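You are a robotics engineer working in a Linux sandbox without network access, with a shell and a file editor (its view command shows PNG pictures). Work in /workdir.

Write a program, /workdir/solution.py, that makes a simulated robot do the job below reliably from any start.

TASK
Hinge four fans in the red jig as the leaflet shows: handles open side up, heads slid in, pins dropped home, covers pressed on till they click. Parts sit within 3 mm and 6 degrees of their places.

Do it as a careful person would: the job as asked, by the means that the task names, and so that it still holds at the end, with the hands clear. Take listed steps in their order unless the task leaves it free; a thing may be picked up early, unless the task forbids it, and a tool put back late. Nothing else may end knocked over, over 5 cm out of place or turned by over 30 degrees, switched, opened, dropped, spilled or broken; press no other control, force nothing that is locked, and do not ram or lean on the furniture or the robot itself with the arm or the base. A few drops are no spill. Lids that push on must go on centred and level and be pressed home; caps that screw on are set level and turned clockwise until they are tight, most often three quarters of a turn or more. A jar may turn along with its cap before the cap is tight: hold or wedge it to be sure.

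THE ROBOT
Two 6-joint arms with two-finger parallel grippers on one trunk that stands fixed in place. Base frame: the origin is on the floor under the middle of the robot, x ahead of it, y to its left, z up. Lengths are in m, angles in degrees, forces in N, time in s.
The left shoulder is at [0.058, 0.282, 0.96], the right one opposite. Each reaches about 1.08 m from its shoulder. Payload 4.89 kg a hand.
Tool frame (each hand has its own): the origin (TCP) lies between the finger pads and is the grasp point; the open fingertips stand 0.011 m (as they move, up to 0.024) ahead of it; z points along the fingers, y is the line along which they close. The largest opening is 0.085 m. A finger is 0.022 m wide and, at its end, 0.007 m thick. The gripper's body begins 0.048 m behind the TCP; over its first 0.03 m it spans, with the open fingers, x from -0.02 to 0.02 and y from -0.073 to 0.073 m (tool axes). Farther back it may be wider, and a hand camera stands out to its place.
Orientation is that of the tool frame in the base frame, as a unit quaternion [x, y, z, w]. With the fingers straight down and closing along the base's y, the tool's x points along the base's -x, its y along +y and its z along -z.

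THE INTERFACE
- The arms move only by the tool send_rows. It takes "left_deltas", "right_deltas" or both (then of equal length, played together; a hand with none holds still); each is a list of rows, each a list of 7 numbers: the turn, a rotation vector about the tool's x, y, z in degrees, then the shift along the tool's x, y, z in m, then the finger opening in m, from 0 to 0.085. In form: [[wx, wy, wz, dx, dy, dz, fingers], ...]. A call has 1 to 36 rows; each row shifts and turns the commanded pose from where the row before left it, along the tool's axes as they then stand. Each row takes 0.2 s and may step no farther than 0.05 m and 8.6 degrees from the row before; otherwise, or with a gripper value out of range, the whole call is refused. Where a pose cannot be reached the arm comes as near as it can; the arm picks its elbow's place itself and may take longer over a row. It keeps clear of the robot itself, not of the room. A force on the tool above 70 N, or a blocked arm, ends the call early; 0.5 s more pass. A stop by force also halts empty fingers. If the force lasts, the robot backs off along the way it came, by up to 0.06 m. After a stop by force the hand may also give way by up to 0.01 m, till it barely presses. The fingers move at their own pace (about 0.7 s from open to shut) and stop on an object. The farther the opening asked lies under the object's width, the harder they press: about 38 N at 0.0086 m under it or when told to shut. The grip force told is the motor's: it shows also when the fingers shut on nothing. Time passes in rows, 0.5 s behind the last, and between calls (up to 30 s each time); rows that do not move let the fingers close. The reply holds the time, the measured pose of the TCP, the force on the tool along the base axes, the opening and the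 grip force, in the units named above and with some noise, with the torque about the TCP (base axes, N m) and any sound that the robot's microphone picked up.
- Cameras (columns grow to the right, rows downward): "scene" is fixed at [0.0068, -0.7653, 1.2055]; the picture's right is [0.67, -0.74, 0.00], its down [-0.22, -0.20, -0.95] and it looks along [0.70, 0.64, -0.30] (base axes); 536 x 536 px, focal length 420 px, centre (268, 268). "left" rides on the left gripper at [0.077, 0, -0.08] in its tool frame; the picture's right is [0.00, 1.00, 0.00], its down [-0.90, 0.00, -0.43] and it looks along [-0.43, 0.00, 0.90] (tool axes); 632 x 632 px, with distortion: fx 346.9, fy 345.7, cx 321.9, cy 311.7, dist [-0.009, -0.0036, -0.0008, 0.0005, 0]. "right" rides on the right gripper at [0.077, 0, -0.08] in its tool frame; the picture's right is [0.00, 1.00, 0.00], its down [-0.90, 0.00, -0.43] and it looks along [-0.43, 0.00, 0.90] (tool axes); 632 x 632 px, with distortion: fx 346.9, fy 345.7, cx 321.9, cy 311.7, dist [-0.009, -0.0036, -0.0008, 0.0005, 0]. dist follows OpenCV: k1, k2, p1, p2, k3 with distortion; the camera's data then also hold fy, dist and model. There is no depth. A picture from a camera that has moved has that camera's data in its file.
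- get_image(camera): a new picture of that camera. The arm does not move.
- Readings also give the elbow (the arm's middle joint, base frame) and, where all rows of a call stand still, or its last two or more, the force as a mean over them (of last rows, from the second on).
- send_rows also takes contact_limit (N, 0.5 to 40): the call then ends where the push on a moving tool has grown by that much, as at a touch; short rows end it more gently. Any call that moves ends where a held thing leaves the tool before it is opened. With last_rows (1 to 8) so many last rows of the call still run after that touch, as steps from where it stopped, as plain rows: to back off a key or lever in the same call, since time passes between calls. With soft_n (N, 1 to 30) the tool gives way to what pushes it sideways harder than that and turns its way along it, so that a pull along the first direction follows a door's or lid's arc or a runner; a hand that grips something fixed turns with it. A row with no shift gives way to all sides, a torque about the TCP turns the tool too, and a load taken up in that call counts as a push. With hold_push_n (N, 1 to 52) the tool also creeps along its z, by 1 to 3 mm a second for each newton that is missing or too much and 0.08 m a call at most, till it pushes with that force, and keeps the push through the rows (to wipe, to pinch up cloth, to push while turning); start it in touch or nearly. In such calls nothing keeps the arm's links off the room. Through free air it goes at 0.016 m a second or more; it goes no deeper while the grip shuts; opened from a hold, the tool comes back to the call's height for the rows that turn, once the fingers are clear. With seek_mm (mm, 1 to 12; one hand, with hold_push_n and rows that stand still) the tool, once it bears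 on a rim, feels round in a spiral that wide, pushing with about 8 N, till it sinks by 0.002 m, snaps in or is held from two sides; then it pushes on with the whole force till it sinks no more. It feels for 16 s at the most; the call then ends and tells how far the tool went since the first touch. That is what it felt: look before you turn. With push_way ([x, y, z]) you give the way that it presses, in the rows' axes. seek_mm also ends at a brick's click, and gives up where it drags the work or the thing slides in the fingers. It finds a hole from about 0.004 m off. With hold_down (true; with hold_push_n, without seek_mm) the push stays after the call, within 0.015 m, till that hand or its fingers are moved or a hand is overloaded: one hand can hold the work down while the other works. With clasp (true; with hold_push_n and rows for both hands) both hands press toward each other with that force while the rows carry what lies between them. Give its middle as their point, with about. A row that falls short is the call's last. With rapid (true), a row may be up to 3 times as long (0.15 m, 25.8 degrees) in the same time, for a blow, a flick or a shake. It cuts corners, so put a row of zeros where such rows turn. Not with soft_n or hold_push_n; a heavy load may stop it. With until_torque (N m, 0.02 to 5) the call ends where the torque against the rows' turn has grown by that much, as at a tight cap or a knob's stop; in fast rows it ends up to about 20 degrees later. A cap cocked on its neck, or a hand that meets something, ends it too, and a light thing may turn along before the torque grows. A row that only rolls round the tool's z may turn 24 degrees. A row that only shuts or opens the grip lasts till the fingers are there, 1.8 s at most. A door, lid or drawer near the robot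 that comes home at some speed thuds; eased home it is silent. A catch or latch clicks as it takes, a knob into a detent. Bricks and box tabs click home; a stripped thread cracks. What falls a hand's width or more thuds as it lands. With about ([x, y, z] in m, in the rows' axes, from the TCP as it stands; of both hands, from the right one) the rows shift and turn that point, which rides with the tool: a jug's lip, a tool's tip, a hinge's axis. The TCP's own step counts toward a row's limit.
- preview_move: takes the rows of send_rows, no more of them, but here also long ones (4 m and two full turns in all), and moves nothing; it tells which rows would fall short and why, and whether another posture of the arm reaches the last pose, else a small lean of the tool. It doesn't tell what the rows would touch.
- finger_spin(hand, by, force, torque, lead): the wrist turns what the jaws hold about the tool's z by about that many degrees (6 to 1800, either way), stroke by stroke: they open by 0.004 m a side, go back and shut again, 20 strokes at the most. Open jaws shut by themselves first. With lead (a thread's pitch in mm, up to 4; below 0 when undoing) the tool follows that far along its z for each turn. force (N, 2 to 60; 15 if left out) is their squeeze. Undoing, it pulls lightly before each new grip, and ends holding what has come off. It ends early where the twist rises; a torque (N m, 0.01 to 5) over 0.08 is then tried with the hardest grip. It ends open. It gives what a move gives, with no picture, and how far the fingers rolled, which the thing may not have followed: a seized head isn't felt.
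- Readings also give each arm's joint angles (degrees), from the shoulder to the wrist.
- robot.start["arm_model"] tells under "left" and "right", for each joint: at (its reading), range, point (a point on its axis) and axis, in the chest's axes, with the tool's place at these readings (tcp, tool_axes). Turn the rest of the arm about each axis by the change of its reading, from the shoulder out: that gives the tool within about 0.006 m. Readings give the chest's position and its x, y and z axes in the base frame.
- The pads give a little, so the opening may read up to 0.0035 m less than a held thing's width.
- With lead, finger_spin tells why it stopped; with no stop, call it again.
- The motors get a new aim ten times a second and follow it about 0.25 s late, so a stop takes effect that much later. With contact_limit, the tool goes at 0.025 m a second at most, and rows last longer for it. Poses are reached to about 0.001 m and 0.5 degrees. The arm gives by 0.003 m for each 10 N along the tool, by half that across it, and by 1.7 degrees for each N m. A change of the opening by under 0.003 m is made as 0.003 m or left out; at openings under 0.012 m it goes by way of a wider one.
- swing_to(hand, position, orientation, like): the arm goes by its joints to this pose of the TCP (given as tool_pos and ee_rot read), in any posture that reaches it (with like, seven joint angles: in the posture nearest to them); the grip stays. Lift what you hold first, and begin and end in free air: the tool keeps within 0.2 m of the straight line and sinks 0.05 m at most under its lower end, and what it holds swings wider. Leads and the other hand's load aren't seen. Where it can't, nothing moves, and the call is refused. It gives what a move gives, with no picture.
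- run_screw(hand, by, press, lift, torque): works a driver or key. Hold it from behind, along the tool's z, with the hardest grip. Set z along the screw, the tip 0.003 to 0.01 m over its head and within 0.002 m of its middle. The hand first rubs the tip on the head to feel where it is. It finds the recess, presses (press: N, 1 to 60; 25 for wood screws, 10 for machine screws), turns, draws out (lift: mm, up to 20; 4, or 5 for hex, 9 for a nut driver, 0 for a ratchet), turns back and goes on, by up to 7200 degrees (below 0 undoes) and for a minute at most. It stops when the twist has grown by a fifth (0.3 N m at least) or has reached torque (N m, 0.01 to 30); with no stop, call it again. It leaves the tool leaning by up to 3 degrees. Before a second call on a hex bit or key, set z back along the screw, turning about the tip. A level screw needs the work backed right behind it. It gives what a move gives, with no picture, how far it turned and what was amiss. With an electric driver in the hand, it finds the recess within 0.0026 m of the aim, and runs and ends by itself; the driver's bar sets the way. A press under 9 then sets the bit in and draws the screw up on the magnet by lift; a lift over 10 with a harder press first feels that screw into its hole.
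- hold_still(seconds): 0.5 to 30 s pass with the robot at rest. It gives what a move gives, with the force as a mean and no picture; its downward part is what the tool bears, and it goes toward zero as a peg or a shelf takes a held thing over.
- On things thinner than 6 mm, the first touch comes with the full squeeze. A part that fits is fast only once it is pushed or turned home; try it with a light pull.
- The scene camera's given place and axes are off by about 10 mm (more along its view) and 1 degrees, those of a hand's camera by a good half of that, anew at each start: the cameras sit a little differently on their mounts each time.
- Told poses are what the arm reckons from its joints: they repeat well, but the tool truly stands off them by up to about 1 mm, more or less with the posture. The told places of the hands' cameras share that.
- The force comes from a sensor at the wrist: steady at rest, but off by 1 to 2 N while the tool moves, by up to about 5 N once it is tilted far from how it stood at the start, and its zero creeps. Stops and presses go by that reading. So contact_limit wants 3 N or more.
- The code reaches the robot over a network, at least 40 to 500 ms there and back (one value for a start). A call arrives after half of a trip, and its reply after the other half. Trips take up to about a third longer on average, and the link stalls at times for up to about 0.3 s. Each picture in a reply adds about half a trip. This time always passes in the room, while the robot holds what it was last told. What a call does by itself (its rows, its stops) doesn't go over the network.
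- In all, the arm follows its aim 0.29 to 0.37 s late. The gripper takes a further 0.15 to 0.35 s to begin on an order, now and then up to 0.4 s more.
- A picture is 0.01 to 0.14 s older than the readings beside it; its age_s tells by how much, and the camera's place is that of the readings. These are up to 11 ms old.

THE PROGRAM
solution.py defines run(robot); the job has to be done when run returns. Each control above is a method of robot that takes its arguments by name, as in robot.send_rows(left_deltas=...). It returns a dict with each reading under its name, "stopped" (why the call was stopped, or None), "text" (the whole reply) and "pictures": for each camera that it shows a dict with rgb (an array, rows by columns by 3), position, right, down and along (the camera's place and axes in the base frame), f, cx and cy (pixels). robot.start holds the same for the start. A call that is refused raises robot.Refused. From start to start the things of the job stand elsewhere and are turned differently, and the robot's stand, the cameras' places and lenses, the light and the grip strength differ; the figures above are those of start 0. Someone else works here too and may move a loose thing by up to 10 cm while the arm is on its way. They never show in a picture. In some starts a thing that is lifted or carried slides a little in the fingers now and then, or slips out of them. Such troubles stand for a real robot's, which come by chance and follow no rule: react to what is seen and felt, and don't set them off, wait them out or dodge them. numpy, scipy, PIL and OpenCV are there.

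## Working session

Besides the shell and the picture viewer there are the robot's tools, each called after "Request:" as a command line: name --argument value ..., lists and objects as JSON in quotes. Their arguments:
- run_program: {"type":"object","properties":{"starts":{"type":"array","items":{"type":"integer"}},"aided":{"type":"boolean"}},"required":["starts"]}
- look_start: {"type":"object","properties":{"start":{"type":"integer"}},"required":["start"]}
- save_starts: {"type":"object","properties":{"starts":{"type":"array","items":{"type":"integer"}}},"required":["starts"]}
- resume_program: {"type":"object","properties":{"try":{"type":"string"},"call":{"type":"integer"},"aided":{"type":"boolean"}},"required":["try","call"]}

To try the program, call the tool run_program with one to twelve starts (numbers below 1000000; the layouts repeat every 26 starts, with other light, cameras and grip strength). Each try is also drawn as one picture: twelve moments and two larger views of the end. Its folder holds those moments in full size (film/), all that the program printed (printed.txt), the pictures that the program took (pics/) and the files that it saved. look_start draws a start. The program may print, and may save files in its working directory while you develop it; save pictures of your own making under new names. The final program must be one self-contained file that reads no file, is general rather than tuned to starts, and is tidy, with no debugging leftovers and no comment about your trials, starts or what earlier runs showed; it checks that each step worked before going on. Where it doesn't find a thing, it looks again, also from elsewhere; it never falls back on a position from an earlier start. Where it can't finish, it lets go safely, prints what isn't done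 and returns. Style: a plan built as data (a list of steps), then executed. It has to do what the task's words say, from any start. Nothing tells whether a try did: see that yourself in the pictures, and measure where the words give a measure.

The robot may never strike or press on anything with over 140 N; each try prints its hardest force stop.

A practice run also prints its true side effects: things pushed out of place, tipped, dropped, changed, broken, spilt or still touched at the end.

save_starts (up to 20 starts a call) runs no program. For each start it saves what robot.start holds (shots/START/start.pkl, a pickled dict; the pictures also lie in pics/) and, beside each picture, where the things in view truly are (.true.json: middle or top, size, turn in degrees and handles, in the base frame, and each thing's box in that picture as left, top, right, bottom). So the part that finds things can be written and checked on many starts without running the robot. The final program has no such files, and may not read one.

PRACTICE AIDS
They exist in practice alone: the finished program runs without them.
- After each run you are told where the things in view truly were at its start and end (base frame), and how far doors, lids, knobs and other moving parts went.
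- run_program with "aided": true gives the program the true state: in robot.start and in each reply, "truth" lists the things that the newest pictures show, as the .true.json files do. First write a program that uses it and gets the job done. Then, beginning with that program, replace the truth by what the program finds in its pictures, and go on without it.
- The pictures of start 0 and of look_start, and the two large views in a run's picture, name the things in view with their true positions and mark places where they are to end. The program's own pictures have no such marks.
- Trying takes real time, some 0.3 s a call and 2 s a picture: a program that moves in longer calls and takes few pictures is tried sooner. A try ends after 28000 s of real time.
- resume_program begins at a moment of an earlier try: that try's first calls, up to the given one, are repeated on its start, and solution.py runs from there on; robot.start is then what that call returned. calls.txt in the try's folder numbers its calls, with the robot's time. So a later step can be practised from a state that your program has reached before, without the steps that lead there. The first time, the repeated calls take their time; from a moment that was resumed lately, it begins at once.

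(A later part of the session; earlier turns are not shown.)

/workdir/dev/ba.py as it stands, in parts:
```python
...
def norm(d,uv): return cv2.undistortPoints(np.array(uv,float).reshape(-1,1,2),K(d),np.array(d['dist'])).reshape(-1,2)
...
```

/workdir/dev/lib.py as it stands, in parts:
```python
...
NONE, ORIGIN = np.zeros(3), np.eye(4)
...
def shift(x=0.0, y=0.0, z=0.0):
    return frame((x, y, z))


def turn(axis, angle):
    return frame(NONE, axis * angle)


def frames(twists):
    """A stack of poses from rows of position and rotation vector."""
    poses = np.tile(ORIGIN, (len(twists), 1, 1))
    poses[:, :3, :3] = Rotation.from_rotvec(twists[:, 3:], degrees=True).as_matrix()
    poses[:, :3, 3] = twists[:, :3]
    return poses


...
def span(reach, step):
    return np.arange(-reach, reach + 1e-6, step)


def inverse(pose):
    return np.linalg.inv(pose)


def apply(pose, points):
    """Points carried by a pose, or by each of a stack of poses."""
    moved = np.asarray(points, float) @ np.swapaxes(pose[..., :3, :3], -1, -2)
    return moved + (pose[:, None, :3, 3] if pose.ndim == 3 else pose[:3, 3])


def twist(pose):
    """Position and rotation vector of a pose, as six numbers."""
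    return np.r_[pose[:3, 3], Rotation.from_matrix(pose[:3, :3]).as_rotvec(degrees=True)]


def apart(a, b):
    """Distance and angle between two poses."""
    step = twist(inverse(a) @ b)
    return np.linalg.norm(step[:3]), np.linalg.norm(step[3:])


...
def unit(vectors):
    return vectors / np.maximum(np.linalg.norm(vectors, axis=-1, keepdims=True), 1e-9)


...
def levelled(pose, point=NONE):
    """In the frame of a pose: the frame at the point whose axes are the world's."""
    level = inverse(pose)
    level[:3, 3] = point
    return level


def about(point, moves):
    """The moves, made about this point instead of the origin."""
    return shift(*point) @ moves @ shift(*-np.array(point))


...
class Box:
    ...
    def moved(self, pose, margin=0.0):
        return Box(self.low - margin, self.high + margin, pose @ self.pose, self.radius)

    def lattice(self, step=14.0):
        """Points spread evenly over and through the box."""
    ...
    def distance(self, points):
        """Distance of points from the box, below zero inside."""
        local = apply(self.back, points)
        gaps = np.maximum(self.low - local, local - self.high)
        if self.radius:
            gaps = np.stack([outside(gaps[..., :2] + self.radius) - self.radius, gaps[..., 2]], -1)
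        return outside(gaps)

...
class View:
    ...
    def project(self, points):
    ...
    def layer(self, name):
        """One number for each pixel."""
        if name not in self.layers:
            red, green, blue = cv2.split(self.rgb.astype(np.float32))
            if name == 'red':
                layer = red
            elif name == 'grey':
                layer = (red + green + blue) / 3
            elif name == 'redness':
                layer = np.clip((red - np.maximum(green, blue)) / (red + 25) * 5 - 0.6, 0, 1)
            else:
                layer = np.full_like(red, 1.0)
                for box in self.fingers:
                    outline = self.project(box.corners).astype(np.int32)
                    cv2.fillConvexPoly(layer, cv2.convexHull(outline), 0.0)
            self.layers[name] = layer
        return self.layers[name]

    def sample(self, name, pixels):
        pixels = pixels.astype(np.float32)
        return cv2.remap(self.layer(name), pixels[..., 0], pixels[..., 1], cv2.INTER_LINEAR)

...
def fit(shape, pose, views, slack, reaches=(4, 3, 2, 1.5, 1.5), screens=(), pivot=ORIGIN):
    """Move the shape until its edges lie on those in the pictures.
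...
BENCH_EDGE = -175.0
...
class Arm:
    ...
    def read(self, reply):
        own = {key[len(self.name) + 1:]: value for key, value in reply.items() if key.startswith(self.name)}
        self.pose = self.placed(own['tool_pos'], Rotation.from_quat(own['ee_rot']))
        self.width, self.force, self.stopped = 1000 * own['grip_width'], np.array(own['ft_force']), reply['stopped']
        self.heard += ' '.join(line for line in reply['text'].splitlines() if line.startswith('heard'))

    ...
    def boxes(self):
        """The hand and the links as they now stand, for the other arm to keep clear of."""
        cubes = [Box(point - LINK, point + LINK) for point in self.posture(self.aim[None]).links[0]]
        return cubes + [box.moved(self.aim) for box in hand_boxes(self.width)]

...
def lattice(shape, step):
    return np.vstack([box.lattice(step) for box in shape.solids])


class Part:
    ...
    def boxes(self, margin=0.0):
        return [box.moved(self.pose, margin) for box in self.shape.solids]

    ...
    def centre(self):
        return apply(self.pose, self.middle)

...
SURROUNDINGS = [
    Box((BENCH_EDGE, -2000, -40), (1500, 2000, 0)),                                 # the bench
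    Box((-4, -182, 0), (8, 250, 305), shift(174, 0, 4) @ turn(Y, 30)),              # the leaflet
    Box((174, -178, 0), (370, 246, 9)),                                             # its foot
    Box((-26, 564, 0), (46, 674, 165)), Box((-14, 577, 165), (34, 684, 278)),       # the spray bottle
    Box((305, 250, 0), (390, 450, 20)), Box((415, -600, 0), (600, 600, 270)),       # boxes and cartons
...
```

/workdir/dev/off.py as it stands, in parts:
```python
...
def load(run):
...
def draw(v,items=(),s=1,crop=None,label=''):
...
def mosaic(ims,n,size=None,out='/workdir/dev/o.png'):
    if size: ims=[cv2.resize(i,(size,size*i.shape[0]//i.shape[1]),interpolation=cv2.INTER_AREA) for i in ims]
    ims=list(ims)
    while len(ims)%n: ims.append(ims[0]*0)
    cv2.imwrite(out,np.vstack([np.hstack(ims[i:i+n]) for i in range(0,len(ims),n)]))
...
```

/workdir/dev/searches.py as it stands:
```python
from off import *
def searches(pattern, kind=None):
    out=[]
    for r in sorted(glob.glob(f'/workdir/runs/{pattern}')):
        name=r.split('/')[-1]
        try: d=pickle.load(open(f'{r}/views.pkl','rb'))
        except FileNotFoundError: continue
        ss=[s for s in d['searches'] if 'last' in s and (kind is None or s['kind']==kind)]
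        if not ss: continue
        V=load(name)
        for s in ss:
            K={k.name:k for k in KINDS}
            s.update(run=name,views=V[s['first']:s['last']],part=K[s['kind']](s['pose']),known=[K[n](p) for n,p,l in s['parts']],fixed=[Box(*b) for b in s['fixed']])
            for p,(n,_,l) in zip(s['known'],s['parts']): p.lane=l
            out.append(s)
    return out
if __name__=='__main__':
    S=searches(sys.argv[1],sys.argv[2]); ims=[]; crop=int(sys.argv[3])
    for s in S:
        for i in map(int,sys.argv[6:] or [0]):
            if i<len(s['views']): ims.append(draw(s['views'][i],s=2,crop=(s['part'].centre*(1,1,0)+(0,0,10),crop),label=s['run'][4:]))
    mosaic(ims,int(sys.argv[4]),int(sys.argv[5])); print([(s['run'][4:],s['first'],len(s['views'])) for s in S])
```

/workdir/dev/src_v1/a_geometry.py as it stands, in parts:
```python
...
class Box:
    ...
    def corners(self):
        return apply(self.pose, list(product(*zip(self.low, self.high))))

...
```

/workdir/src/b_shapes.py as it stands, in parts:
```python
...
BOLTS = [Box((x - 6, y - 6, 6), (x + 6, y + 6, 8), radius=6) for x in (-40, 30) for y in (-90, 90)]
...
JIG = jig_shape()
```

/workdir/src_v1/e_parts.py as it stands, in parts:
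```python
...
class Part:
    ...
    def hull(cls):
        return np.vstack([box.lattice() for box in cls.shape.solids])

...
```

```bash
cd /workdir/dev; cat > fs.py <<'E'
from searches import *
import time
def cue(view, kind, variant):
    red, green, blue = cv2.split(view.rgb.astype(np.float32))
    if variant == 'pale':
        return np.log(np.clip(cv2.GaussianBlur(np.minimum(red, blue), (0, 0), 1), 65, 170) / 65)
    if variant == 'grey':
        return 1 - cv2.GaussianBlur(view.layer('redness'), (0, 0), 0.8)
class Cloud:
    def __init__(self, kind, views, target, known, variant):
        self.cell = cell = 2.5 if kind.size > 15 else 1.25
        reach = 52 * cell
        x, y, z = np.meshgrid(span(reach, cell), span(reach, cell), np.arange(-4, 40) * cell, indexing='ij')
        self.points = np.stack([x + target[0], y + target[1], z], -1)
        flat = self.points.reshape(len(x), -1, 3)
        total = count = 0
        for view in views:
            free = view.layer('free').copy()
            for box in known:
                if (apply(inverse(view.pose), box.corners)[:, 2] > 10).all():
                    cv2.fillConvexPoly(free, cv2.convexHull(view.project(box.lattice(max(box.radius,4) /2 if box.radius else 999)).astype(np.int32)), 0.0)
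            view.layers['a'], view.layers['b'] = cue(view, kind, variant) * free, free
            pixels = view.project(flat)
            total, count = total + view.sample('a', pixels), count + view.sample('b', pixels)
        self.values = ((total + 0.1) / (count + 0.5)).reshape(x.shape)
        self.values[[0, -1]] = self.values[:, [0, -1]] = self.values[..., [0, -1]] = 0.2
    def at(self, points):
        index = np.clip(((points - self.points[0, 0, 0]) / self.cell + 0.5).astype(int), 0, np.array(self.values.shape) - 1)
        return self.values[index[..., 0], index[..., 1], index[..., 2]]
@cache
def probes(kind):
    rng = np.random.default_rng(0); w = 8 if kind.size > 15 else 3
    P = rng.uniform(kind.hull.min(0) - w, kind.hull.max(0) + w, (20000, 3))
    d = np.min([b.distance(P) for b in kind.shape.solids], 0)
    return P[(d < -0.3) & (d > -w)][:60], P[(d > 0.3 * w) & (d < w)][:90]
def rough(kind, cloud, count):
    rng = np.random.default_rng(0); inner, shell = probes(kind)
    inner, shell = inner - kind.middle, shell - kind.middle
    def worth(poses): return cloud.at(apply(poses, inner)).mean(1) - cloud.at(apply(poses, shell)).mean(1)
    w = np.maximum(cloud.values.ravel() - np.median(cloud.values), 0).astype(float) ** 4
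    n = 40000
    poses = frames(np.c_[np.zeros((n, 3)), rng.normal(0, 1, (n, 2)) * rng.choice([0, 10, 40], (n, 1)), np.zeros(n)]) @ frames(np.c_[np.zeros((n, 5)), rng.uniform(-180, 180, n)]) @ np.array(kind.rests)[rng.integers(len(kind.rests), size=n)]
    poses[:, :3, 3] = cloud.points.reshape(-1, 3)[rng.choice(len(w), n, p=w / w.sum())]
    poses = poses[np.argsort(-worth(poses))[:300]]; worths = worth(poses)
    for size in np.geomspace(3, 0.5, 150):
        tried = poses @ frames(rng.normal(0, size, (len(poses), 6)) * np.repeat([cloud.cell * 0.6, 4], 3) * rng.uniform(0,1,(len(poses),6))**2*2)
        better = worth(tried) > worths
        poses[better] = tried[better]; worths[better] = worth(tried[better])
    out = []
    for k in np.argsort(-worths):
        p = poses[k]
        if len(out) < count and all(np.linalg.norm(p[:3, 3] - q[:3, 3]) > 5 * cloud.cell or 25 < apart(p, q)[1] < 155 for q, _ in out): out.append((p, worths[k]))
    return [(p @ shift(*-np.array(kind.middle)), w) for p, w in out]
def find(s, verbose=True):
    part, views = s['part'], s['views']; kind = type(part)
    target = np.r_[max(part.centre[0], BENCH_EDGE + 50), part.centre[1], 15]
    known = [b for p in s['known'] for b in p.boxes(1.5)]
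    masks = known + [b.moved(ORIGIN, 1) for b in BOLTS] + SURROUNDINGS[1:]
    t0 = time.time(); cands = []
    for variant in ['pale'] + ['grey'] * (kind is Pin):
        cands += rough(kind, Cloud(kind, views, target, masks, variant), 4)
    t1 = time.time(); fits = []
    screens = [b for p in s['known'] for b in p.boxes(0.5)] + JIG.screens
    screens = [b for b in screens if b.distance(target) < 180]
    for i, (pose, w) in enumerate(cands):
        for axis in {Handle: (NONE, X, Y, Z), Head: (NONE, X), Pin: (NONE, X), Cover: (NONE, X)}[kind]:
            g = pose @ about(kind.middle, turn(axis, 180))
            f = fit(kind.shape, g, views, (8, 8, 8, 15, 15, 15), (6, 5, 4, 3, 2, 1.5, 1.5), screens, levelled(g, kind.middle))
            fits.append((f, i, w))
    fits.sort(key=lambda f: -(f[0].score - 0.5) * f[0].count)
    if verbose: print(s['run'][4:], s['first'], f'{t1-t0:.1f}s {time.time()-t1:.1f}s', [(i, round(w, 2), round(f.score, 2), int(f.count)) for f, i, w in fits[:4]], twist(fits[0][0].pose).round())
    return fits
if __name__ == '__main__':
    ims = []
    for s in searches(sys.argv[1], sys.argv[2]):
        f = find(s)[0][0]; c = int(sys.argv[3])
        for i in (0, 2): ims.append(draw(s['views'][i], [(s['part'].shape, f.pose)], s=max(1, 400 // c), crop=(apply(f.pose, s['part'].middle), c), label=s['run'][4:] + f' {f.score:.2f}'))
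    mosaic(ims, int(sys.argv[4]), int(sys.argv[5]), out=f'/workdir/dev/o_{sys.argv[2]}.png')
E
(python3 fs.py '019*' handle 200 6 260 > a.txt 2>&1; python3 fs.py '019*' cover 200 6 260 >> a.txt 2>&1) & python3 fs.py '019*' head 200 6 260; wait; cat a.txt | sed 's/np.float64//g;s/np.float32//g'
```

```text
start3 53 0.7s 0.4s [(1, np.float32(0.43), np.float64(0.69), 562), (3, np.float32(0.42), np.float64(0.65), 612), (2, np.float32(0.43), np.float64(0.65), 546), (0, np.float32(0.44), np.float64(0.61), 621)] [ 112. -189.   40.  -36. -102.   50.]
start3 60 0.5s 0.4s [(3, np.float32(0.45), np.float64(0.26), 484), (2, np.float32(0.45), np.float64(0.21), 406), (0, np.float32(0.46), np.float64(0.32), 681), (0, np.float32(0.46), np.float64(0.33), 738)] [  92. -202.   41.  -45.  -65.   17.]
start3 67 0.6s 0.4s [(0, np.float32(0.44), np.float64(0.26), 409), (3, np.float32(0.43), np.float64(0.27), 496), (2, np.float32(0.43), np.float64(0.21), 403), (3, np.float32(0.43), np.float64(0.24), 505)] [  76. -218.   41.   60. -130.   93.]
start4 50 0.6s 0.5s [(1, np.float32(0.42), np.float64(0.38), 413), (1, np.float32(0.42), np.float64(0.33), 455), (0, np.float32(0.44), np.float64(0.36), 632), (0, np.float32(0.44), np.float64(0.35), 625)] [108. -63.  45. -32. -80.  12.]
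start4 57 0.6s 0.5s [(1, np.float32(0.44), np.float64(0.37), 645), (3, np.float32(0.43), np.float64(0.31), 440), (1, np.float32(0.44), np.float64(0.34), 621), (3, np.float32(0.43), np.float64(0.28), 461)] [ 16. 216.  36.  51. -72. -18.]
start6 46 0.6s 0.5s [(0, np.float32(0.42), np.float64(0.35), 674), (0, np.float32(0.42), np.float64(0.34), 679), (3, np.float32(0.4), np.float64(0.23), 430), (2, np.float32(0.4), np.float64(0.27), 505)] [116.  32.  51. -50. -54.  11.]
start6 53 0.7s 0.5s [(1, np.float32(0.42), np.float64(0.35), 449), (0, np.float32(0.44), np.float64(0.36), 558), (0, np.float32(0.44), np.float64(0.35), 602), (1, np.float32(0.42), np.float64(0.32), 550)] [ 109.   43.   52.  -51.   46. -136.]
start7 50 0.6s 0.4s [(3, np.float32(0.4), np.float64(0.33), 409), (1, np.float32(0.4), np.float64(0.36), 604), (0, np.float32(0.41), np.float64(0.35), 579), (1, np.float32(0.4), np.float64(0.36), 624)] [   0. -260.   43.  -20.  -70. -104.]
start0 42 0.6s 0.7s [(0, (0.37), (0.4), 425), (0, (0.37), (0.4), 449), (3, (0.35), (0.4), 454), (3, (0.35), (0.37), 446)] [ 50. 364.  28. -70. 155. -27.]
start3 27 0.6s 0.9s [(2, (0.35), (0.92), 752), (2, (0.35), (0.88), 512), (2, (0.35), (0.89), 489), (2, (0.35), (0.74), 704)] [-100.  128.   -1.   -0.    0.   91.]
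start4 31 0.6s 1.0s [(2, (0.38), (0.63), 445), (2, (0.38), (0.59), 452), (1, (0.39), (0.45), 381), (0, (0.42), (0.44), 443)] [-65.  19.  33. -94. -98.  55.]
start4 108 0.6s 1.1s [(0, (0.43), (0.79), 534), (3, (0.39), (0.79), 535), (1, (0.41), (0.79), 532), (2, (0.41), (0.79), 535)] [-107.   13.   13.   40.   95.   98.]
start6 35 0.6s 0.7s [(2, (0.42), (0.86), 377), (0, (0.45), (0.86), 378), (3, (0.39), (0.86), 378), (2, (0.42), (0.81), 426)] [-31. 346.  10.  64.  75.  76.]
start7 35 0.7s 0.8s [(2, (0.44), (0.89), 591), (0, (0.46), (0.89), 591), (1, (0.46), (0.89), 591), (2, (0.44), (0.78), 612)] [110. 319.  11.  89.  18.  18.]
start7 44 0.7s 0.8s [(3, (0.41), (0.89), 565), (3, (0.41), (0.83), 509), (3, (0.41), (0.77), 589), (1, (0.43), (0.5), 601)] [110. 319.  11.  89.  18.  18.]
start8 34 0.6s 0.6s [(1, (0.37), (0.94), 711), (1, (0.37), (0.93), 475), (1, (0.37), (0.89), 465), (1, (0.37), (0.73), 706)] [103. 397.   0.   0.  -0. -25.]
start0 86 0.6s 0.4s [(0, (0.42), (0.98), 149), (3, (0.37), (0.98), 149), (2, (0.39), (0.66), 145), (3, (0.37), (0.52), 282)] [ -1.  93.  42. -16. -17. -87.]
start0 92 0.5s 0.2s [(2, (0.33), (0.5), 134), (2, (0.33), (0.44), 261), (0, (0.33), (0.41), 226), (1, (0.33), (0.32), 139)] [ 48. 360.  23. -54. -43.  34.]
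start0 98 0.5s 0.2s [(2, (0.32), (0.62), 140), (2, (0.32), (0.51), 196), (1, (0.32), (0.3), 149), (0, (0.32), (0.23), 133)] [ 50. 356.   6. -66. -44.  42.]
start4 95 0.6s 0.3s [(1, (0.33), (0.96), 270), (1, (0.33), (1.0), 154), (3, (0.33), (0.44), 189), (0, (0.34), (0.4), 143)] [ -9. 242.  -0. -86. 158.  -1.]
start6 99 0.5s 0.2s [(2, (0.34), (0.4), 83), (0, (0.35), (0.42), 133), (3, (0.34), (0.29), 79), (1, (0.35), (0.26), 92)] [ -6. 348.  -1.  12.  -3.  80.]
start6 105 0.6s 0.2s [(1, (0.35), (0.65), 164), (1, (0.35), (0.66), 146), (0, (0.35), (0.44), 123), (2, (0.34), (0.31), 86)] [  1. 349.  35. -78. -83.  64.]
```

```bash
cd /workdir/dev; python3 - <<'E'
s=open('fs.py').read()
s=s.replace("65, 170) / 65)","70, HI) / 70) / np.log(HI/70)")
s=s.replace("return P[(d < -0.3) & (d > -w)][:60], P[(d > 0.3 * w) & (d < w)][:90]","return P[(d < -0.05*w) & (d > -0.25*w)][:NP], P[(d > 0.5 * w) & (d < w)][:60]")
s=s.replace("- cloud.at(apply(poses, shell)).mean(1)","- SW*cloud.at(apply(poses, shell)).mean(1)")
s=s.replace("(20000, 3)","(60000, 3)")
s=s.replace("import time","import time,os\nHI,SW,NP=[float(x) for x in os.environ.get('P','135,0.25,200').split(',')];NP=int(NP)")
s=s.replace("[(i, round(w, 2), round(f.score, 2), int(f.count)) for f, i, w in fits[:4]]","' '.join(f'{i}:{w:.2f}/{f.score:.2f}/{f.count}' for f, i, w in fits[:4])")
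open('fs.py','w').write(s)
E
(python3 fs.py '019*' handle 200 6 260 > a.txt 2>&1; python3 fs.py '019*' cover 200 6 260 >> a.txt 2>&1) & python3 fs.py '019*' head 200 6 260; wait; cat a.txt
```

```text
start3 53 1.1s 0.4s 0:0.78/0.86/624 1:0.75/0.63/584 1:0.75/0.57/556 0:0.78/0.50/546 [ 112. -189.   40.  -53.   -1.   -0.]
start3 60 0.9s 0.4s 1:0.72/0.86/520 2:0.71/0.86/520 3:0.71/0.81/375 0:0.73/0.75/395 [  94. -205.   32.    9.  -31.   -3.]
start3 67 1.1s 0.3s 1:0.73/0.80/521 2:0.72/0.80/521 3:0.72/0.59/444 0:0.74/0.56/445 [  83. -223.   31.  -10.  -27.  -14.]
start4 50 0.8s 0.4s 0:0.74/0.77/375 3:0.71/0.66/433 2:0.72/0.55/526 3:0.71/0.44/413 [ 109.  -65.   41.  -18. -106.   12.]
start4 57 0.9s 0.4s 1:0.72/0.91/503 2:0.72/0.66/473 0:0.74/0.61/508 0:0.74/0.48/477 [ 19. 220.  28.  -0.   0.   0.]
start6 46 1.0s 0.4s 3:0.69/0.84/535 2:0.69/0.51/498 0:0.71/0.49/536 3:0.69/0.36/503 [120.  33.  40. -13.   0.  -1.]
start6 53 0.8s 0.5s 1:0.70/0.48/555 2:0.68/0.46/525 1:0.70/0.36/454 2:0.68/0.33/481 [115.  41.  37.   0.  87. -10.]
start7 50 0.9s 0.4s 1:0.74/0.77/396 0:0.75/0.75/392 1:0.74/0.60/363 0:0.75/0.56/372 [   7. -262.   32.   -4.  -68.   -6.]
start0 42 0.9s 0.7s 0:0.72/0.95/755 0:0.72/0.93/513 0:0.72/0.90/515 0:0.72/0.77/728 [  56.  357.    0.    0.   -0. -131.]
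start3 27 0.8s 0.9s 1:0.75/0.92/751 0:0.76/0.92/752 1:0.75/0.88/512 0:0.76/0.88/512 [-100.  128.   -1.   -0.    0.   91.]
start4 31 0.9s 1.0s 0:0.76/0.89/667 1:0.73/0.89/667 1:0.73/0.84/475 0:0.76/0.71/664 [-96.  14.  10.  30.  39.  87.]
start4 108 0.8s 1.1s 0:0.73/0.79/535 3:0.71/0.79/535 3:0.71/0.76/478 0:0.73/0.75/479 [-107.   13.   13.   40.   95.   98.]
start6 35 1.0s 0.7s 1:0.75/0.86/378 0:0.76/0.86/378 0:0.76/0.81/426 1:0.75/0.81/426 [-31. 346.  10.  64.  75.  76.]
start7 35 0.9s 0.7s 2:0.73/0.89/591 0:0.76/0.89/591 0:0.76/0.77/612 0:0.76/0.78/595 [110. 319.  11.  89.  18.  18.]
start7 44 0.8s 0.7s 0:0.69/0.93/754 0:0.69/0.90/510 0:0.69/0.88/490 0:0.69/0.73/728 [ 19. 291.  -0.  -0.  -0.  61.]
start8 34 1.0s 0.6s 0:0.74/0.94/711 3:0.64/0.94/711 0:0.74/0.93/475 3:0.64/0.93/475 [103. 397.   0.   0.  -0. -25.]
start0 86 1.1s 0.4s 3:0.73/0.98/149 0:0.78/0.97/149 1:0.76/0.97/149 3:0.73/0.52/282 [ -1.  93.  42. -16. -17. -86.]
start0 92 1.0s 0.2s 3:0.76/0.95/149 2:0.77/0.94/149 3:0.76/0.49/282 1:0.77/0.43/225 [ -58.  370.   18.   -0.  -10. -178.]
start0 98 0.8s 0.2s 3:0.77/1.00/152 1:0.78/1.00/151 1:0.78/0.48/224 3:0.77/0.48/277 [ -73.  348.   17.    0.   -2. -179.]
start4 95 1.1s 0.3s 2:0.78/0.96/270 3:0.76/0.96/270 1:0.78/1.00/158 2:0.78/1.00/153 [ -9. 242.  -0. -86. 158.  -1.]
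start6 99 0.8s 0.2s 2:0.76/0.89/151 3:0.76/0.88/154 1:0.77/0.61/183 0:0.78/0.59/162 [-84. 339.  19.   3.   3. 161.]
start6 105 1.1s 0.2s 1:0.78/0.61/163 0:0.78/0.44/126 1:0.78/0.45/197 3:0.77/0.39/105 [  1. 347.  35. -78. -83.  64.]
```

```bash
cd /workdir/dev; python3 - <<'E'
s=open('fs.py').read()
a=s.index("    rng = np.random.default_rng(0); w =");b=s.index("def rough")
s=s[:a]+'''    w = 7 if kind.size > 15 else 3
    inner = np.vstack([b.moved(ORIGIN, -w/8).lattice(2*w) for b in kind.shape.solids])
    P = np.vstack([b.moved(ORIGIN, w).lattice(3*w) for b in kind.shape.solids])
    d = np.min([b.distance(P) for b in kind.shape.solids], 0)
    return inner, P[d > w / 2]
'''+s[b:]
s=s.replace('''        for axis in {''','''        pose = fit(kind.shape, pose, views, (8, 8, 8, 15, 15, 15), (6, 5, 4, 3), screens, levelled(pose, kind.middle)).pose
        for axis in {''').replace("(6, 5, 4, 3, 2, 1.5, 1.5), screens","(5, 4, 3, 2, 1.5, 1.5), screens").replace("known, variant), 4)","known, variant), 6)").replace("masks, variant), 4)","masks, variant), 6)")
open('fs.py','w').write(s)
E
(python3 fs.py '019*' pin 70 8 200 > a.txt 2>&1) & python3 fs.py '019*' head 200 6 260; wait; cat a.txt
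```

```text
start3 53 1.1s 0.8s 1:0.74/0.85/624 1:0.74/0.49/548 0:0.76/0.48/681 0:0.76/0.44/664 [ 112. -189.   40.  -53.   -1.   -0.]
start3 60 1.1s 0.7s 0:0.71/0.86/520 2:0.71/0.65/442 2:0.71/0.47/443 0:0.71/0.42/530 [  94. -205.   32.    9.  -31.   -3.]
start3 67 0.9s 0.7s 1:0.73/0.80/521 2:0.72/0.64/433 5:0.70/0.62/437 3:0.71/0.55/507 [  83. -223.   31.  -10.  -27.  -14.]
start4 50 1.0s 0.8s 2:0.71/0.87/528 5:0.70/0.87/528 3:0.70/0.54/521 5:0.70/0.43/533 [109. -65.  41. -18. -19.  -3.]
start4 57 1.0s 0.8s 0:0.74/0.91/503 5:0.71/0.66/493 2:0.72/0.65/471 3:0.72/0.63/499 [ 19. 220.  28.  -0.   0.   0.]
start6 46 0.9s 0.8s 2:0.70/0.84/535 5:0.68/0.84/535 4:0.69/0.45/551 5:0.68/0.37/491 [120.  33.  40. -13.   0.  -1.]
start6 53 0.9s 0.8s 1:0.69/0.84/542 1:0.69/0.39/448 2:0.68/0.36/580 5:0.67/0.32/524 [115.  41.  37.  -7.  -6.  -6.]
start7 50 1.0s 0.7s 1:0.73/0.92/500 2:0.72/0.78/403 2:0.72/0.65/329 1:0.73/0.50/441 [   7. -262.   32.   -0.    0.   -7.]
/workdir/dev/fs.py:45: RuntimeWarning: invalid value encountered in divide
  poses[:, :3, 3] = cloud.points.reshape(-1, 3)[rng.choice(len(w), n, p=w / w.sum())]
start0 65 1.0s 1.7s 7:0.73/0.56/287 9:0.72/0.54/293 9:0.72/0.54/270 8:0.73/0.53/270 [  -4.   -1.    9. -114.   17. -123.]
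Traceback (most recent call last):
  File "/workdir/dev/fs.py", line 79, in <module>
    f = find(s)[0][0]; c = int(sys.argv[3])
        ~~~~^^^
  File "/workdir/dev/fs.py", line 63, in find
    cands += rough(kind, Cloud(kind, views, target, masks, variant), 6)
             ~~~~~^^^^^^^^^^^^^^^^^^^^^^^^^^^^^^^^^^^^^^^^^^^^^^^^^^^^^
  File "/workdir/dev/fs.py", line 45, in rough
    poses[:, :3, 3] = cloud.points.reshape(-1, 3)[rng.choice(len(w), n, p=w / w.sum())]
                                                  ~~~~~~~~~~^^^^^^^^^^^^^^^^^^^^^^^^^^
  File "numpy/random/_generator.pyx", line 890, in numpy.random._generator.Generator.choice
ValueError: Probabilities contain NaN
```

View /workdir/dev/o_pin.png

```text
The path /workdir/dev/o_pin.png does not exist. Please provide a valid path.
```

```bash
cd /workdir/dev; cat > t.py <<'E'
from searches import *
S=searches('019*','pin'); ims=[]
print([(s['run'][4:],s['first']) for s in S])
for s in S:
    v=s['views'][0]; rgb=v.rgb
    d=np.abs(np.log((cv2.GaussianBlur(rgb,(0,0),0.7).astype(np.float32)+25)/(cv2.medianBlur(rgb,21).astype(np.float32)+25))).max(2)
    c=np.clip(d/0.3-0.2,0,1)*(1-v.layer('redness'))
    crop=(s['part'].centre*(1,1,0)+(0,0,10),200)
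    ims.append(draw(v,s=1,crop=crop,label=s['run'][4:]))
    v.rgb=np.dstack([c*255]*3).astype(np.uint8); ims.append(draw(v,s=1,crop=crop))
mosaic(ims,8,200)
E
python3 t.py
```

```text
[('start0', 65), ('start0', 75), ('start3', 74), ('start3', 85), ('start4', 72), ('start4', 80), ('start6', 70), ('start6', 77), ('start7', 69), ('start7', 75), ('start8', 61), ('start8', 67)]
```

View /workdir/dev/o.png

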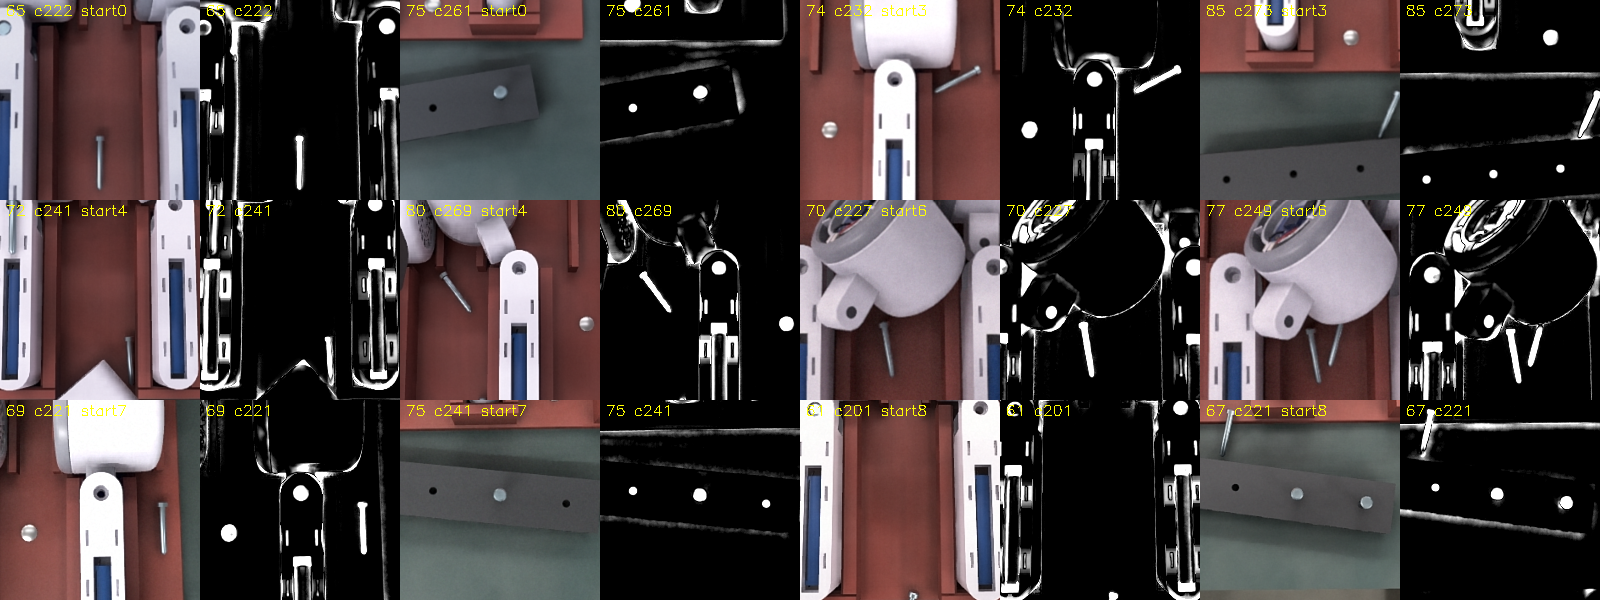

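```bash
cd /workdir/dev; python3 - <<'E'
s=open('fs.py').read()
s=s.replace("""        return 1 - cv2.GaussianBlur(view.layer('redness'), (0, 0), 0.8)""","""        d=np.abs(np.log((cv2.GaussianBlur(view.rgb,(0,0),0.7).astype(np.float32)+25)/(cv2.medianBlur(view.rgb,25).astype(np.float32)+25))).max(2)
        return np.clip(d/0.3-0.2,0,1)*(1-view.layer('redness'))""")
s=s.replace("for variant in ['pale'] + ['grey'] * (kind is Pin):","for variant in ['grey' if kind is Pin else 'pale']:")
s=s.replace("Cloud(kind, views, target, masks, variant), 6)","Cloud(kind, views, target, masks[len(known)*(kind is Pin):], variant, [b for p in s['known'] for b in p.boxes(0)]+s['fixed']), 8)")
s=s.replace("target, known, variant):","target, known, variant, solids):")
s=s.replace("""        self.values[[0, -1]] =""","""        for box in solids:
            low, high = [np.clip(((c - self.points[0,0,0]) / cell).astype(int)+k, 0, None) for k,c in enumerate((box.corners.min(0), box.corners.max(0)))]
            cut = tuple(map(slice, low, high))
            if self.values[cut].size: self.values[cut][box.distance(self.points[cut].reshape(-1,3)).reshape(self.values[cut].shape) < -1] = 0
        self.values[[0, -1]] =""")
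s=s.replace("reach = 52 * cell","reach = 64 * cell").replace("np.arange(-4, 40)","np.arange(-2, 40 if kind.size>15 else 54)")
s=s.replace("    t1 = time.time(); fits = []","""    t1 = time.time(); fits = []
    if kind is Pin and os.environ.get('THIN'):
        kind.shape.layer='thin'
        for v in views: v.layers['thin']=cue(v,kind,'grey')*40""")
open('fs.py','w').write(s)
E
(THIN=1 python3 fs.py '019*' pin 70 8 200 > a.txt 2>&1; cp o_pin.png o1.png) ; python3 fs.py '019*' pin 70 8 200; cat a.txt
```

```text
start0 65 0.8s 1.1s 7:0.68/0.54/235 1:0.70/0.53/176 3:0.69/0.52/261 7:0.68/0.49/258 [-19.  48.  58. -28. -85.  29.]
start0 75 0.8s 0.9s 7:0.64/0.59/155 5:0.65/0.52/124 3:0.65/0.46/133 2:0.65/0.47/319 [ -21. -128.   57.  -96.   22. -103.]
start3 74 0.8s 1.0s 5:0.64/0.66/56 7:0.62/0.53/176 3:0.64/0.46/156 5:0.64/0.45/139 [-17.  38.  53.  73. -61. -63.]
start3 85 0.8s 1.0s 1:0.74/0.69/862 3:0.72/0.59/242 7:0.70/0.67/113 7:0.70/0.58/118 [-23. -38.  47.  87.  98.  54.]
start4 72 0.8s 1.1s 2:0.76/0.54/277 0:0.78/0.53/275 6:0.75/0.52/263 1:0.77/0.50/259 [-40.  49.  56.   4. -96.   0.]
start4 80 0.8s 1.0s 0:0.70/0.58/178 6:0.68/0.57/128 2:0.69/0.55/74 4:0.69/0.52/216 [ -8. -52.  55. 119.  -1. 129.]
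start6 70 0.9s 1.1s 1:0.65/0.57/127 1:0.65/0.54/175 2:0.64/0.46/175 2:0.64/0.46/218 [ 15.  48.  52. -56.  82. -47.]
start6 77 0.8s 1.1s 4:0.69/0.62/86 7:0.68/0.55/175 0:0.71/0.56/147 6:0.69/0.52/280 [ 15.  49.  51. 124.  25. 113.]
start7 69 0.8s 1.0s 1:0.62/0.70/251 0:0.64/0.60/197 0:0.64/0.56/204 4:0.61/0.55/217 [ -34. -130.   57.   12.  -90.  -11.]
start7 75 0.8s 1.2s 5:0.61/0.67/695 0:0.63/0.70/586 2:0.62/0.66/671 3:0.62/0.67/581 [-113.  -54.   36.    1.   -1.   19.]
start8 61 0.8s 1.2s 6:0.64/0.64/252 5:0.64/0.60/252 5:0.64/0.60/247 7:0.64/0.57/228 [-48.  50.  59.  21. -88. -21.]
start8 67 0.8s 1.0s 2:0.61/0.70/545 2:0.61/0.57/1241 7:0.60/0.65/552 5:0.61/0.61/659 [-119.  -53.   36.   -2.   -3.  -54.]
start0 65 0.9s 1.2s 1:0.70/0.51/200 1:0.70/0.45/166 0:0.70/0.37/93 0:0.70/0.40/213 [-51.  46.  55. -10. -90.  11.]
start0 75 0.8s 1.1s 6:0.64/0.48/321 4:0.65/0.47/338 5:0.65/0.42/217 3:0.65/0.39/191 [ -25. -129.   54.  114.   56.   96.]
start3 74 0.8s 1.1s 0:0.68/0.39/179 2:0.64/0.39/248 1:0.66/0.36/213 5:0.64/0.34/200 [ 14.  45.  51. 133.  -0. 102.]
start3 85 0.7s 1.0s 4:0.72/0.48/266 7:0.70/0.46/256 1:0.74/0.46/276 2:0.73/0.42/271 [ -13.  -52.   55. -122.   10. -125.]
start4 72 0.7s 1.1s 5:0.75/0.34/212 0:0.78/0.37/279 6:0.75/0.35/263 2:0.76/0.35/298 [-21.  38.  55.   8. -90.  -8.]
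start4 80 0.7s 1.1s 7:0.68/0.50/300 3:0.69/0.45/241 7:0.68/0.45/272 1:0.69/0.42/225 [-32. -39.  58.   0. -89.  -1.]
start6 70 0.7s 1.2s 1:0.65/0.58/186 0:0.66/0.57/178 2:0.64/0.55/167 2:0.64/0.55/151 [-17.  45.  55.  88. -45. -90.]
start6 77 0.7s 1.1s 4:0.69/0.57/132 0:0.71/0.51/154 4:0.69/0.51/155 0:0.71/0.49/120 [ 15.  48.  51. 126.  25. 108.]
start7 69 0.8s 1.0s 2:0.61/0.60/100 1:0.62/0.50/327 3:0.61/0.49/343 1:0.62/0.48/265 [  15. -133.   52.  111.   37.  101.]
start7 75 0.7s 1.2s 5:0.61/0.57/625 0:0.63/0.57/556 2:0.62/0.54/606 3:0.62/0.52/594 [-113.  -53.   37.   -1.   -1.   19.]
start8 61 0.8s 1.2s 3:0.65/0.37/52 1:0.66/0.47/295 2:0.66/0.44/267 0:0.67/0.43/306 [-15.  37.  53.  25. -84.   7.]
start8 67 0.7s 1.2s 6:0.60/0.66/270 2:0.61/0.57/576 6:0.60/0.63/289 4:0.61/0.58/341 [ -58.   -9.    9. -101.   37. -131.]
```

View /workdir/dev/o1.png

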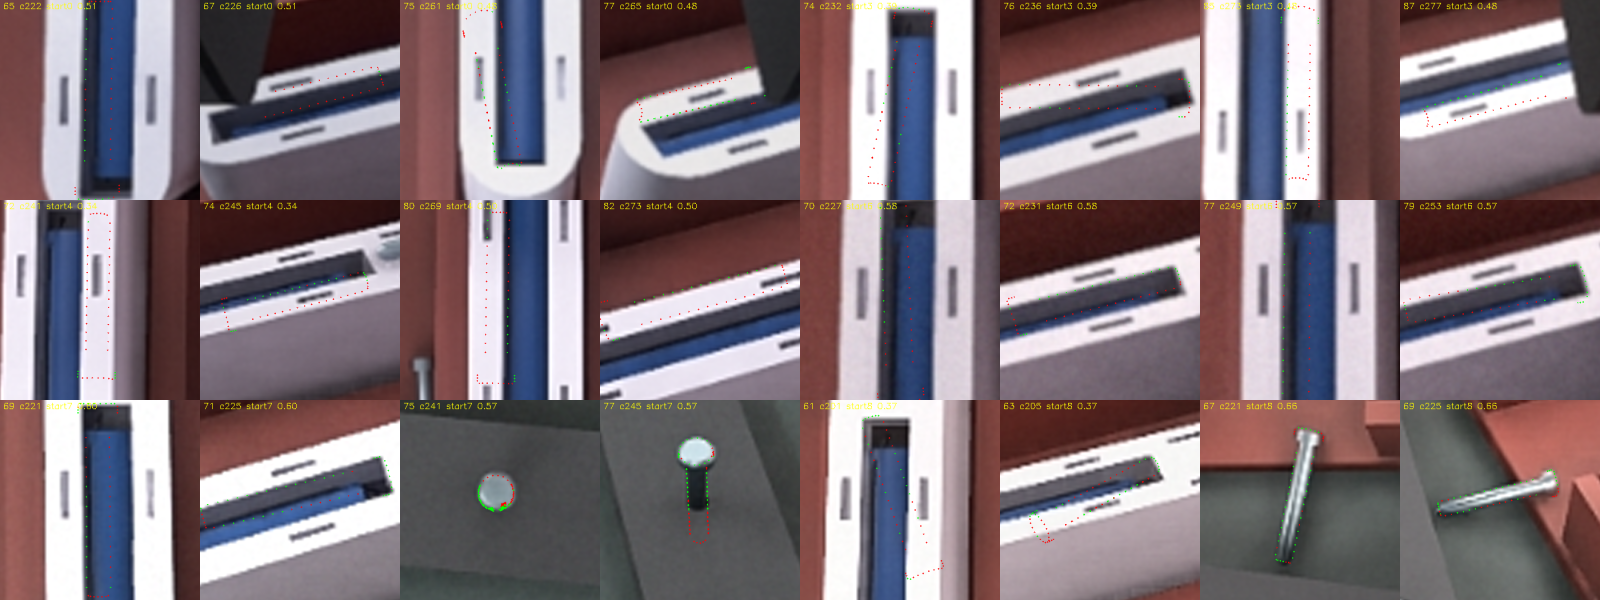

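```bash
cd /workdir/dev; sed -i 's/masks\[len(known)\*(kind is Pin):\]/masks/' fs.py; (THIN=1 python3 fs.py '019*' pin 70 8 200 > a.txt 2>&1; cp o_pin.png o1.png) ; python3 fs.py '019*' pin 70 8 200; cat a.txt
```

```text
start0 65 0.9s 1.1s 2:0.65/0.56/289 1:0.66/0.55/309 3:0.64/0.55/273 5:0.57/0.55/274 [-5. -1.  9. 60. 69. 64.]
start0 75 0.8s 0.8s 3:0.59/0.59/627 1:0.61/0.61/500 2:0.59/0.58/633 0:0.61/0.57/640 [-104. -133.   36.    1.    1.  114.]
start3 74 0.8s 0.9s 5:0.59/0.58/244 3:0.65/0.57/222 1:0.66/0.56/231 2:0.65/0.54/229 [65. -7. 10. 85.  5. 34.]
start3 85 0.8s 0.9s 6:0.56/0.51/279 3:0.59/0.51/270 1:0.60/0.50/272 2:0.59/0.50/270 [ -80. -121.    4.  -73.   77. -101.]
start4 72 0.8s 1.0s 0:0.55/0.68/197 5:0.50/0.66/182 2:0.53/0.65/182 3:0.50/0.64/195 [ -25.  -22.    6. -128.    9. -115.]
start4 80 0.9s 1.0s 1:0.63/0.56/242 0:0.64/0.56/233 2:0.60/0.55/228 3:0.60/0.54/237 [  60.    8.    9. -102.  -18.  -98.]
start6 70 0.8s 1.1s 4:0.46/0.47/364 4:0.46/0.46/508 1:0.53/0.38/268 2:0.52/0.36/250 [  84.   29.   43.  -61. -132.  -48.]
start6 77 0.8s 1.0s 4:0.48/0.45/234 3:0.48/0.44/248 1:0.49/0.44/249 0:0.51/0.43/234 [  22.    9.    9. -120.  -17. -133.]
start7 69 0.9s 0.9s 1:0.69/0.62/220 0:0.70/0.61/218 5:0.60/0.58/221 4:0.65/0.58/219 [  44. -173.    9. -111.   17. -124.]
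start7 75 0.8s 0.9s 3:0.62/0.68/608 0:0.63/0.69/560 1:0.63/0.64/574 5:0.52/0.64/570 [-113.  -53.   36.    0.   -1.   76.]
start8 61 0.8s 1.3s 7:0.53/0.70/294 2:0.54/0.59/370 1:0.54/0.55/620 7:0.53/0.59/311 [-59.  -9.  10.  66.  47.  66.]
start8 67 0.8s 1.1s 2:0.62/0.57/1500 2:0.62/0.69/545 4:0.61/0.66/589 5:0.61/0.63/628 [-115.  -53.    3. -157.   80.   -9.]
start0 65 0.9s 1.3s 4:0.59/0.70/305 1:0.66/0.69/302 5:0.57/0.68/309 0:0.68/0.67/271 [ -5.  -1.  11. -89.  49. -96.]
start0 75 0.8s 1.0s 1:0.61/0.53/546 3:0.59/0.51/538 2:0.59/0.47/633 4:0.59/0.45/628 [-104. -133.   36.   -3.    0.   10.]
start3 74 0.8s 1.1s 0:0.67/0.77/226 4:0.64/0.74/242 2:0.65/0.73/220 5:0.59/0.72/215 [ 51.  22.   7. -87. -45.  -2.]
start3 85 0.8s 1.1s 0:0.63/0.70/283 5:0.57/0.67/315 3:0.59/0.67/288 1:0.60/0.68/274 [ -79. -121.    4.  112.  -28.  120.]
start4 72 0.8s 1.1s 1:0.53/0.60/200 2:0.53/0.59/203 0:0.55/0.59/186 5:0.50/0.58/186 [ -55.  -23.    5.  -15. -102.   19.]
start4 80 0.8s 1.1s 2:0.60/0.77/243 3:0.60/0.75/243 4:0.59/0.75/241 6:0.53/0.75/238 [ 60.   8.  10. -87.  33. -52.]
start6 70 0.8s 1.3s 1:0.53/0.56/269 3:0.51/0.55/268 0:0.54/0.54/267 3:0.51/0.52/289 [ 21.   9.  10. -98.  33. -92.]
start6 77 0.8s 1.2s 3:0.48/0.53/245 4:0.48/0.52/245 0:0.51/0.52/250 1:0.49/0.51/261 [21.  9. 11. 72. 69. 86.]
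start7 69 0.8s 1.0s 3:0.66/0.66/240 6:0.57/0.65/252 1:0.69/0.64/236 0:0.70/0.65/229 [  44. -172.    9.   98.   42.  103.]
start7 75 0.8s 1.1s 2:0.63/0.62/644 0:0.63/0.57/595 3:0.62/0.56/555 5:0.52/0.54/590 [-113.  -53.   37.   -2.   -0.  102.]
start8 61 0.8s 1.5s 0:0.55/0.62/1476 1:0.54/0.61/1464 3:0.53/0.61/1508 6:0.53/0.54/1537 [ -68.   -6.    4.  117. -109.  -48.]
start8 67 0.8s 1.2s 2:0.62/0.56/548 1:0.63/0.58/363 4:0.61/0.55/593 1:0.63/0.58/279 [-119.  -53.   36.   -2.   -2.  -55.]
```

View /workdir/dev/o_pin.png

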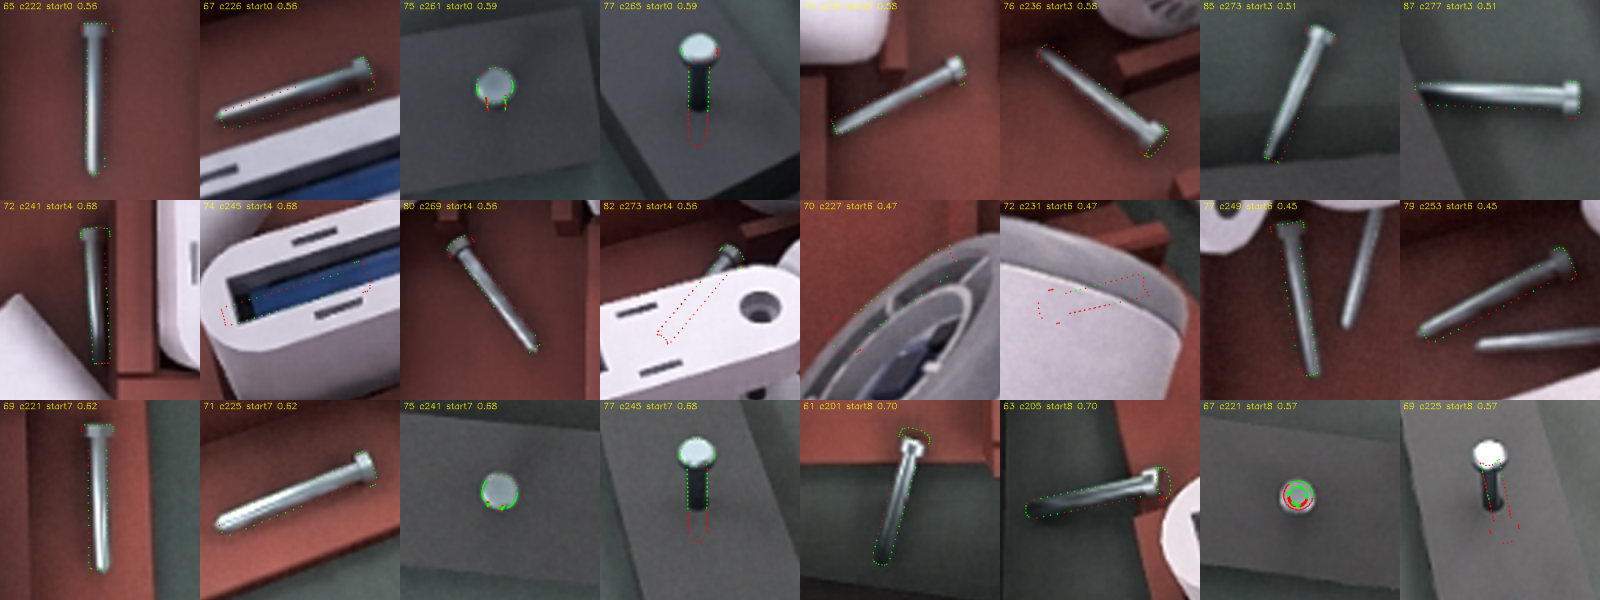

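```bash
cd /workdir/dev; cat > t.py <<'E'
from fs import *
print([t for f in glob.glob('/workdir/shots/0/pics/*.true.json') for t in json.load(open(f))['things'] if t['name']=='hinge pin'][0])
ims=[]
for s in searches('019*','pin'):
    if s['first'] not in(65,69,74): continue
    f=find(s,False)[0][0]
    for v in s['views'][:4]:
        eye=apply(inverse(f.pose),v.pose[:3,3]); side=unit(np.cross(Z,eye))
        a,b=np.meshgrid(np.arange(-36,4,0.1),np.arange(-6,6,0.1))
        P=apply(f.pose,(a[...,None]*Z+b[...,None]*side).reshape(-1,3)).reshape(a.shape+(3,)); q=v.project(P).astype(np.float32)
        im=cv2.remap(v.rgb[:,:,::-1].copy(),q[...,0],q[...,1],cv2.INTER_CUBIC)
        im[40,::4]=im[80,::4]=im[::4,40]=im[::4,360]=im[25,330::4]=im[95,330::4]=(0,255,0); ims.append(im)
mosaic(ims,4)
E
THIN=1 python3 t.py
```

```text
{'name': 'hinge pin', 'centre': [0.685, -0.184, 0.78], 'size': [0.007, 0.007, 0.032], 'yaw': -80.0, 'tilt': 0, 'foot_top_z': [0.764, 0.796]}
```

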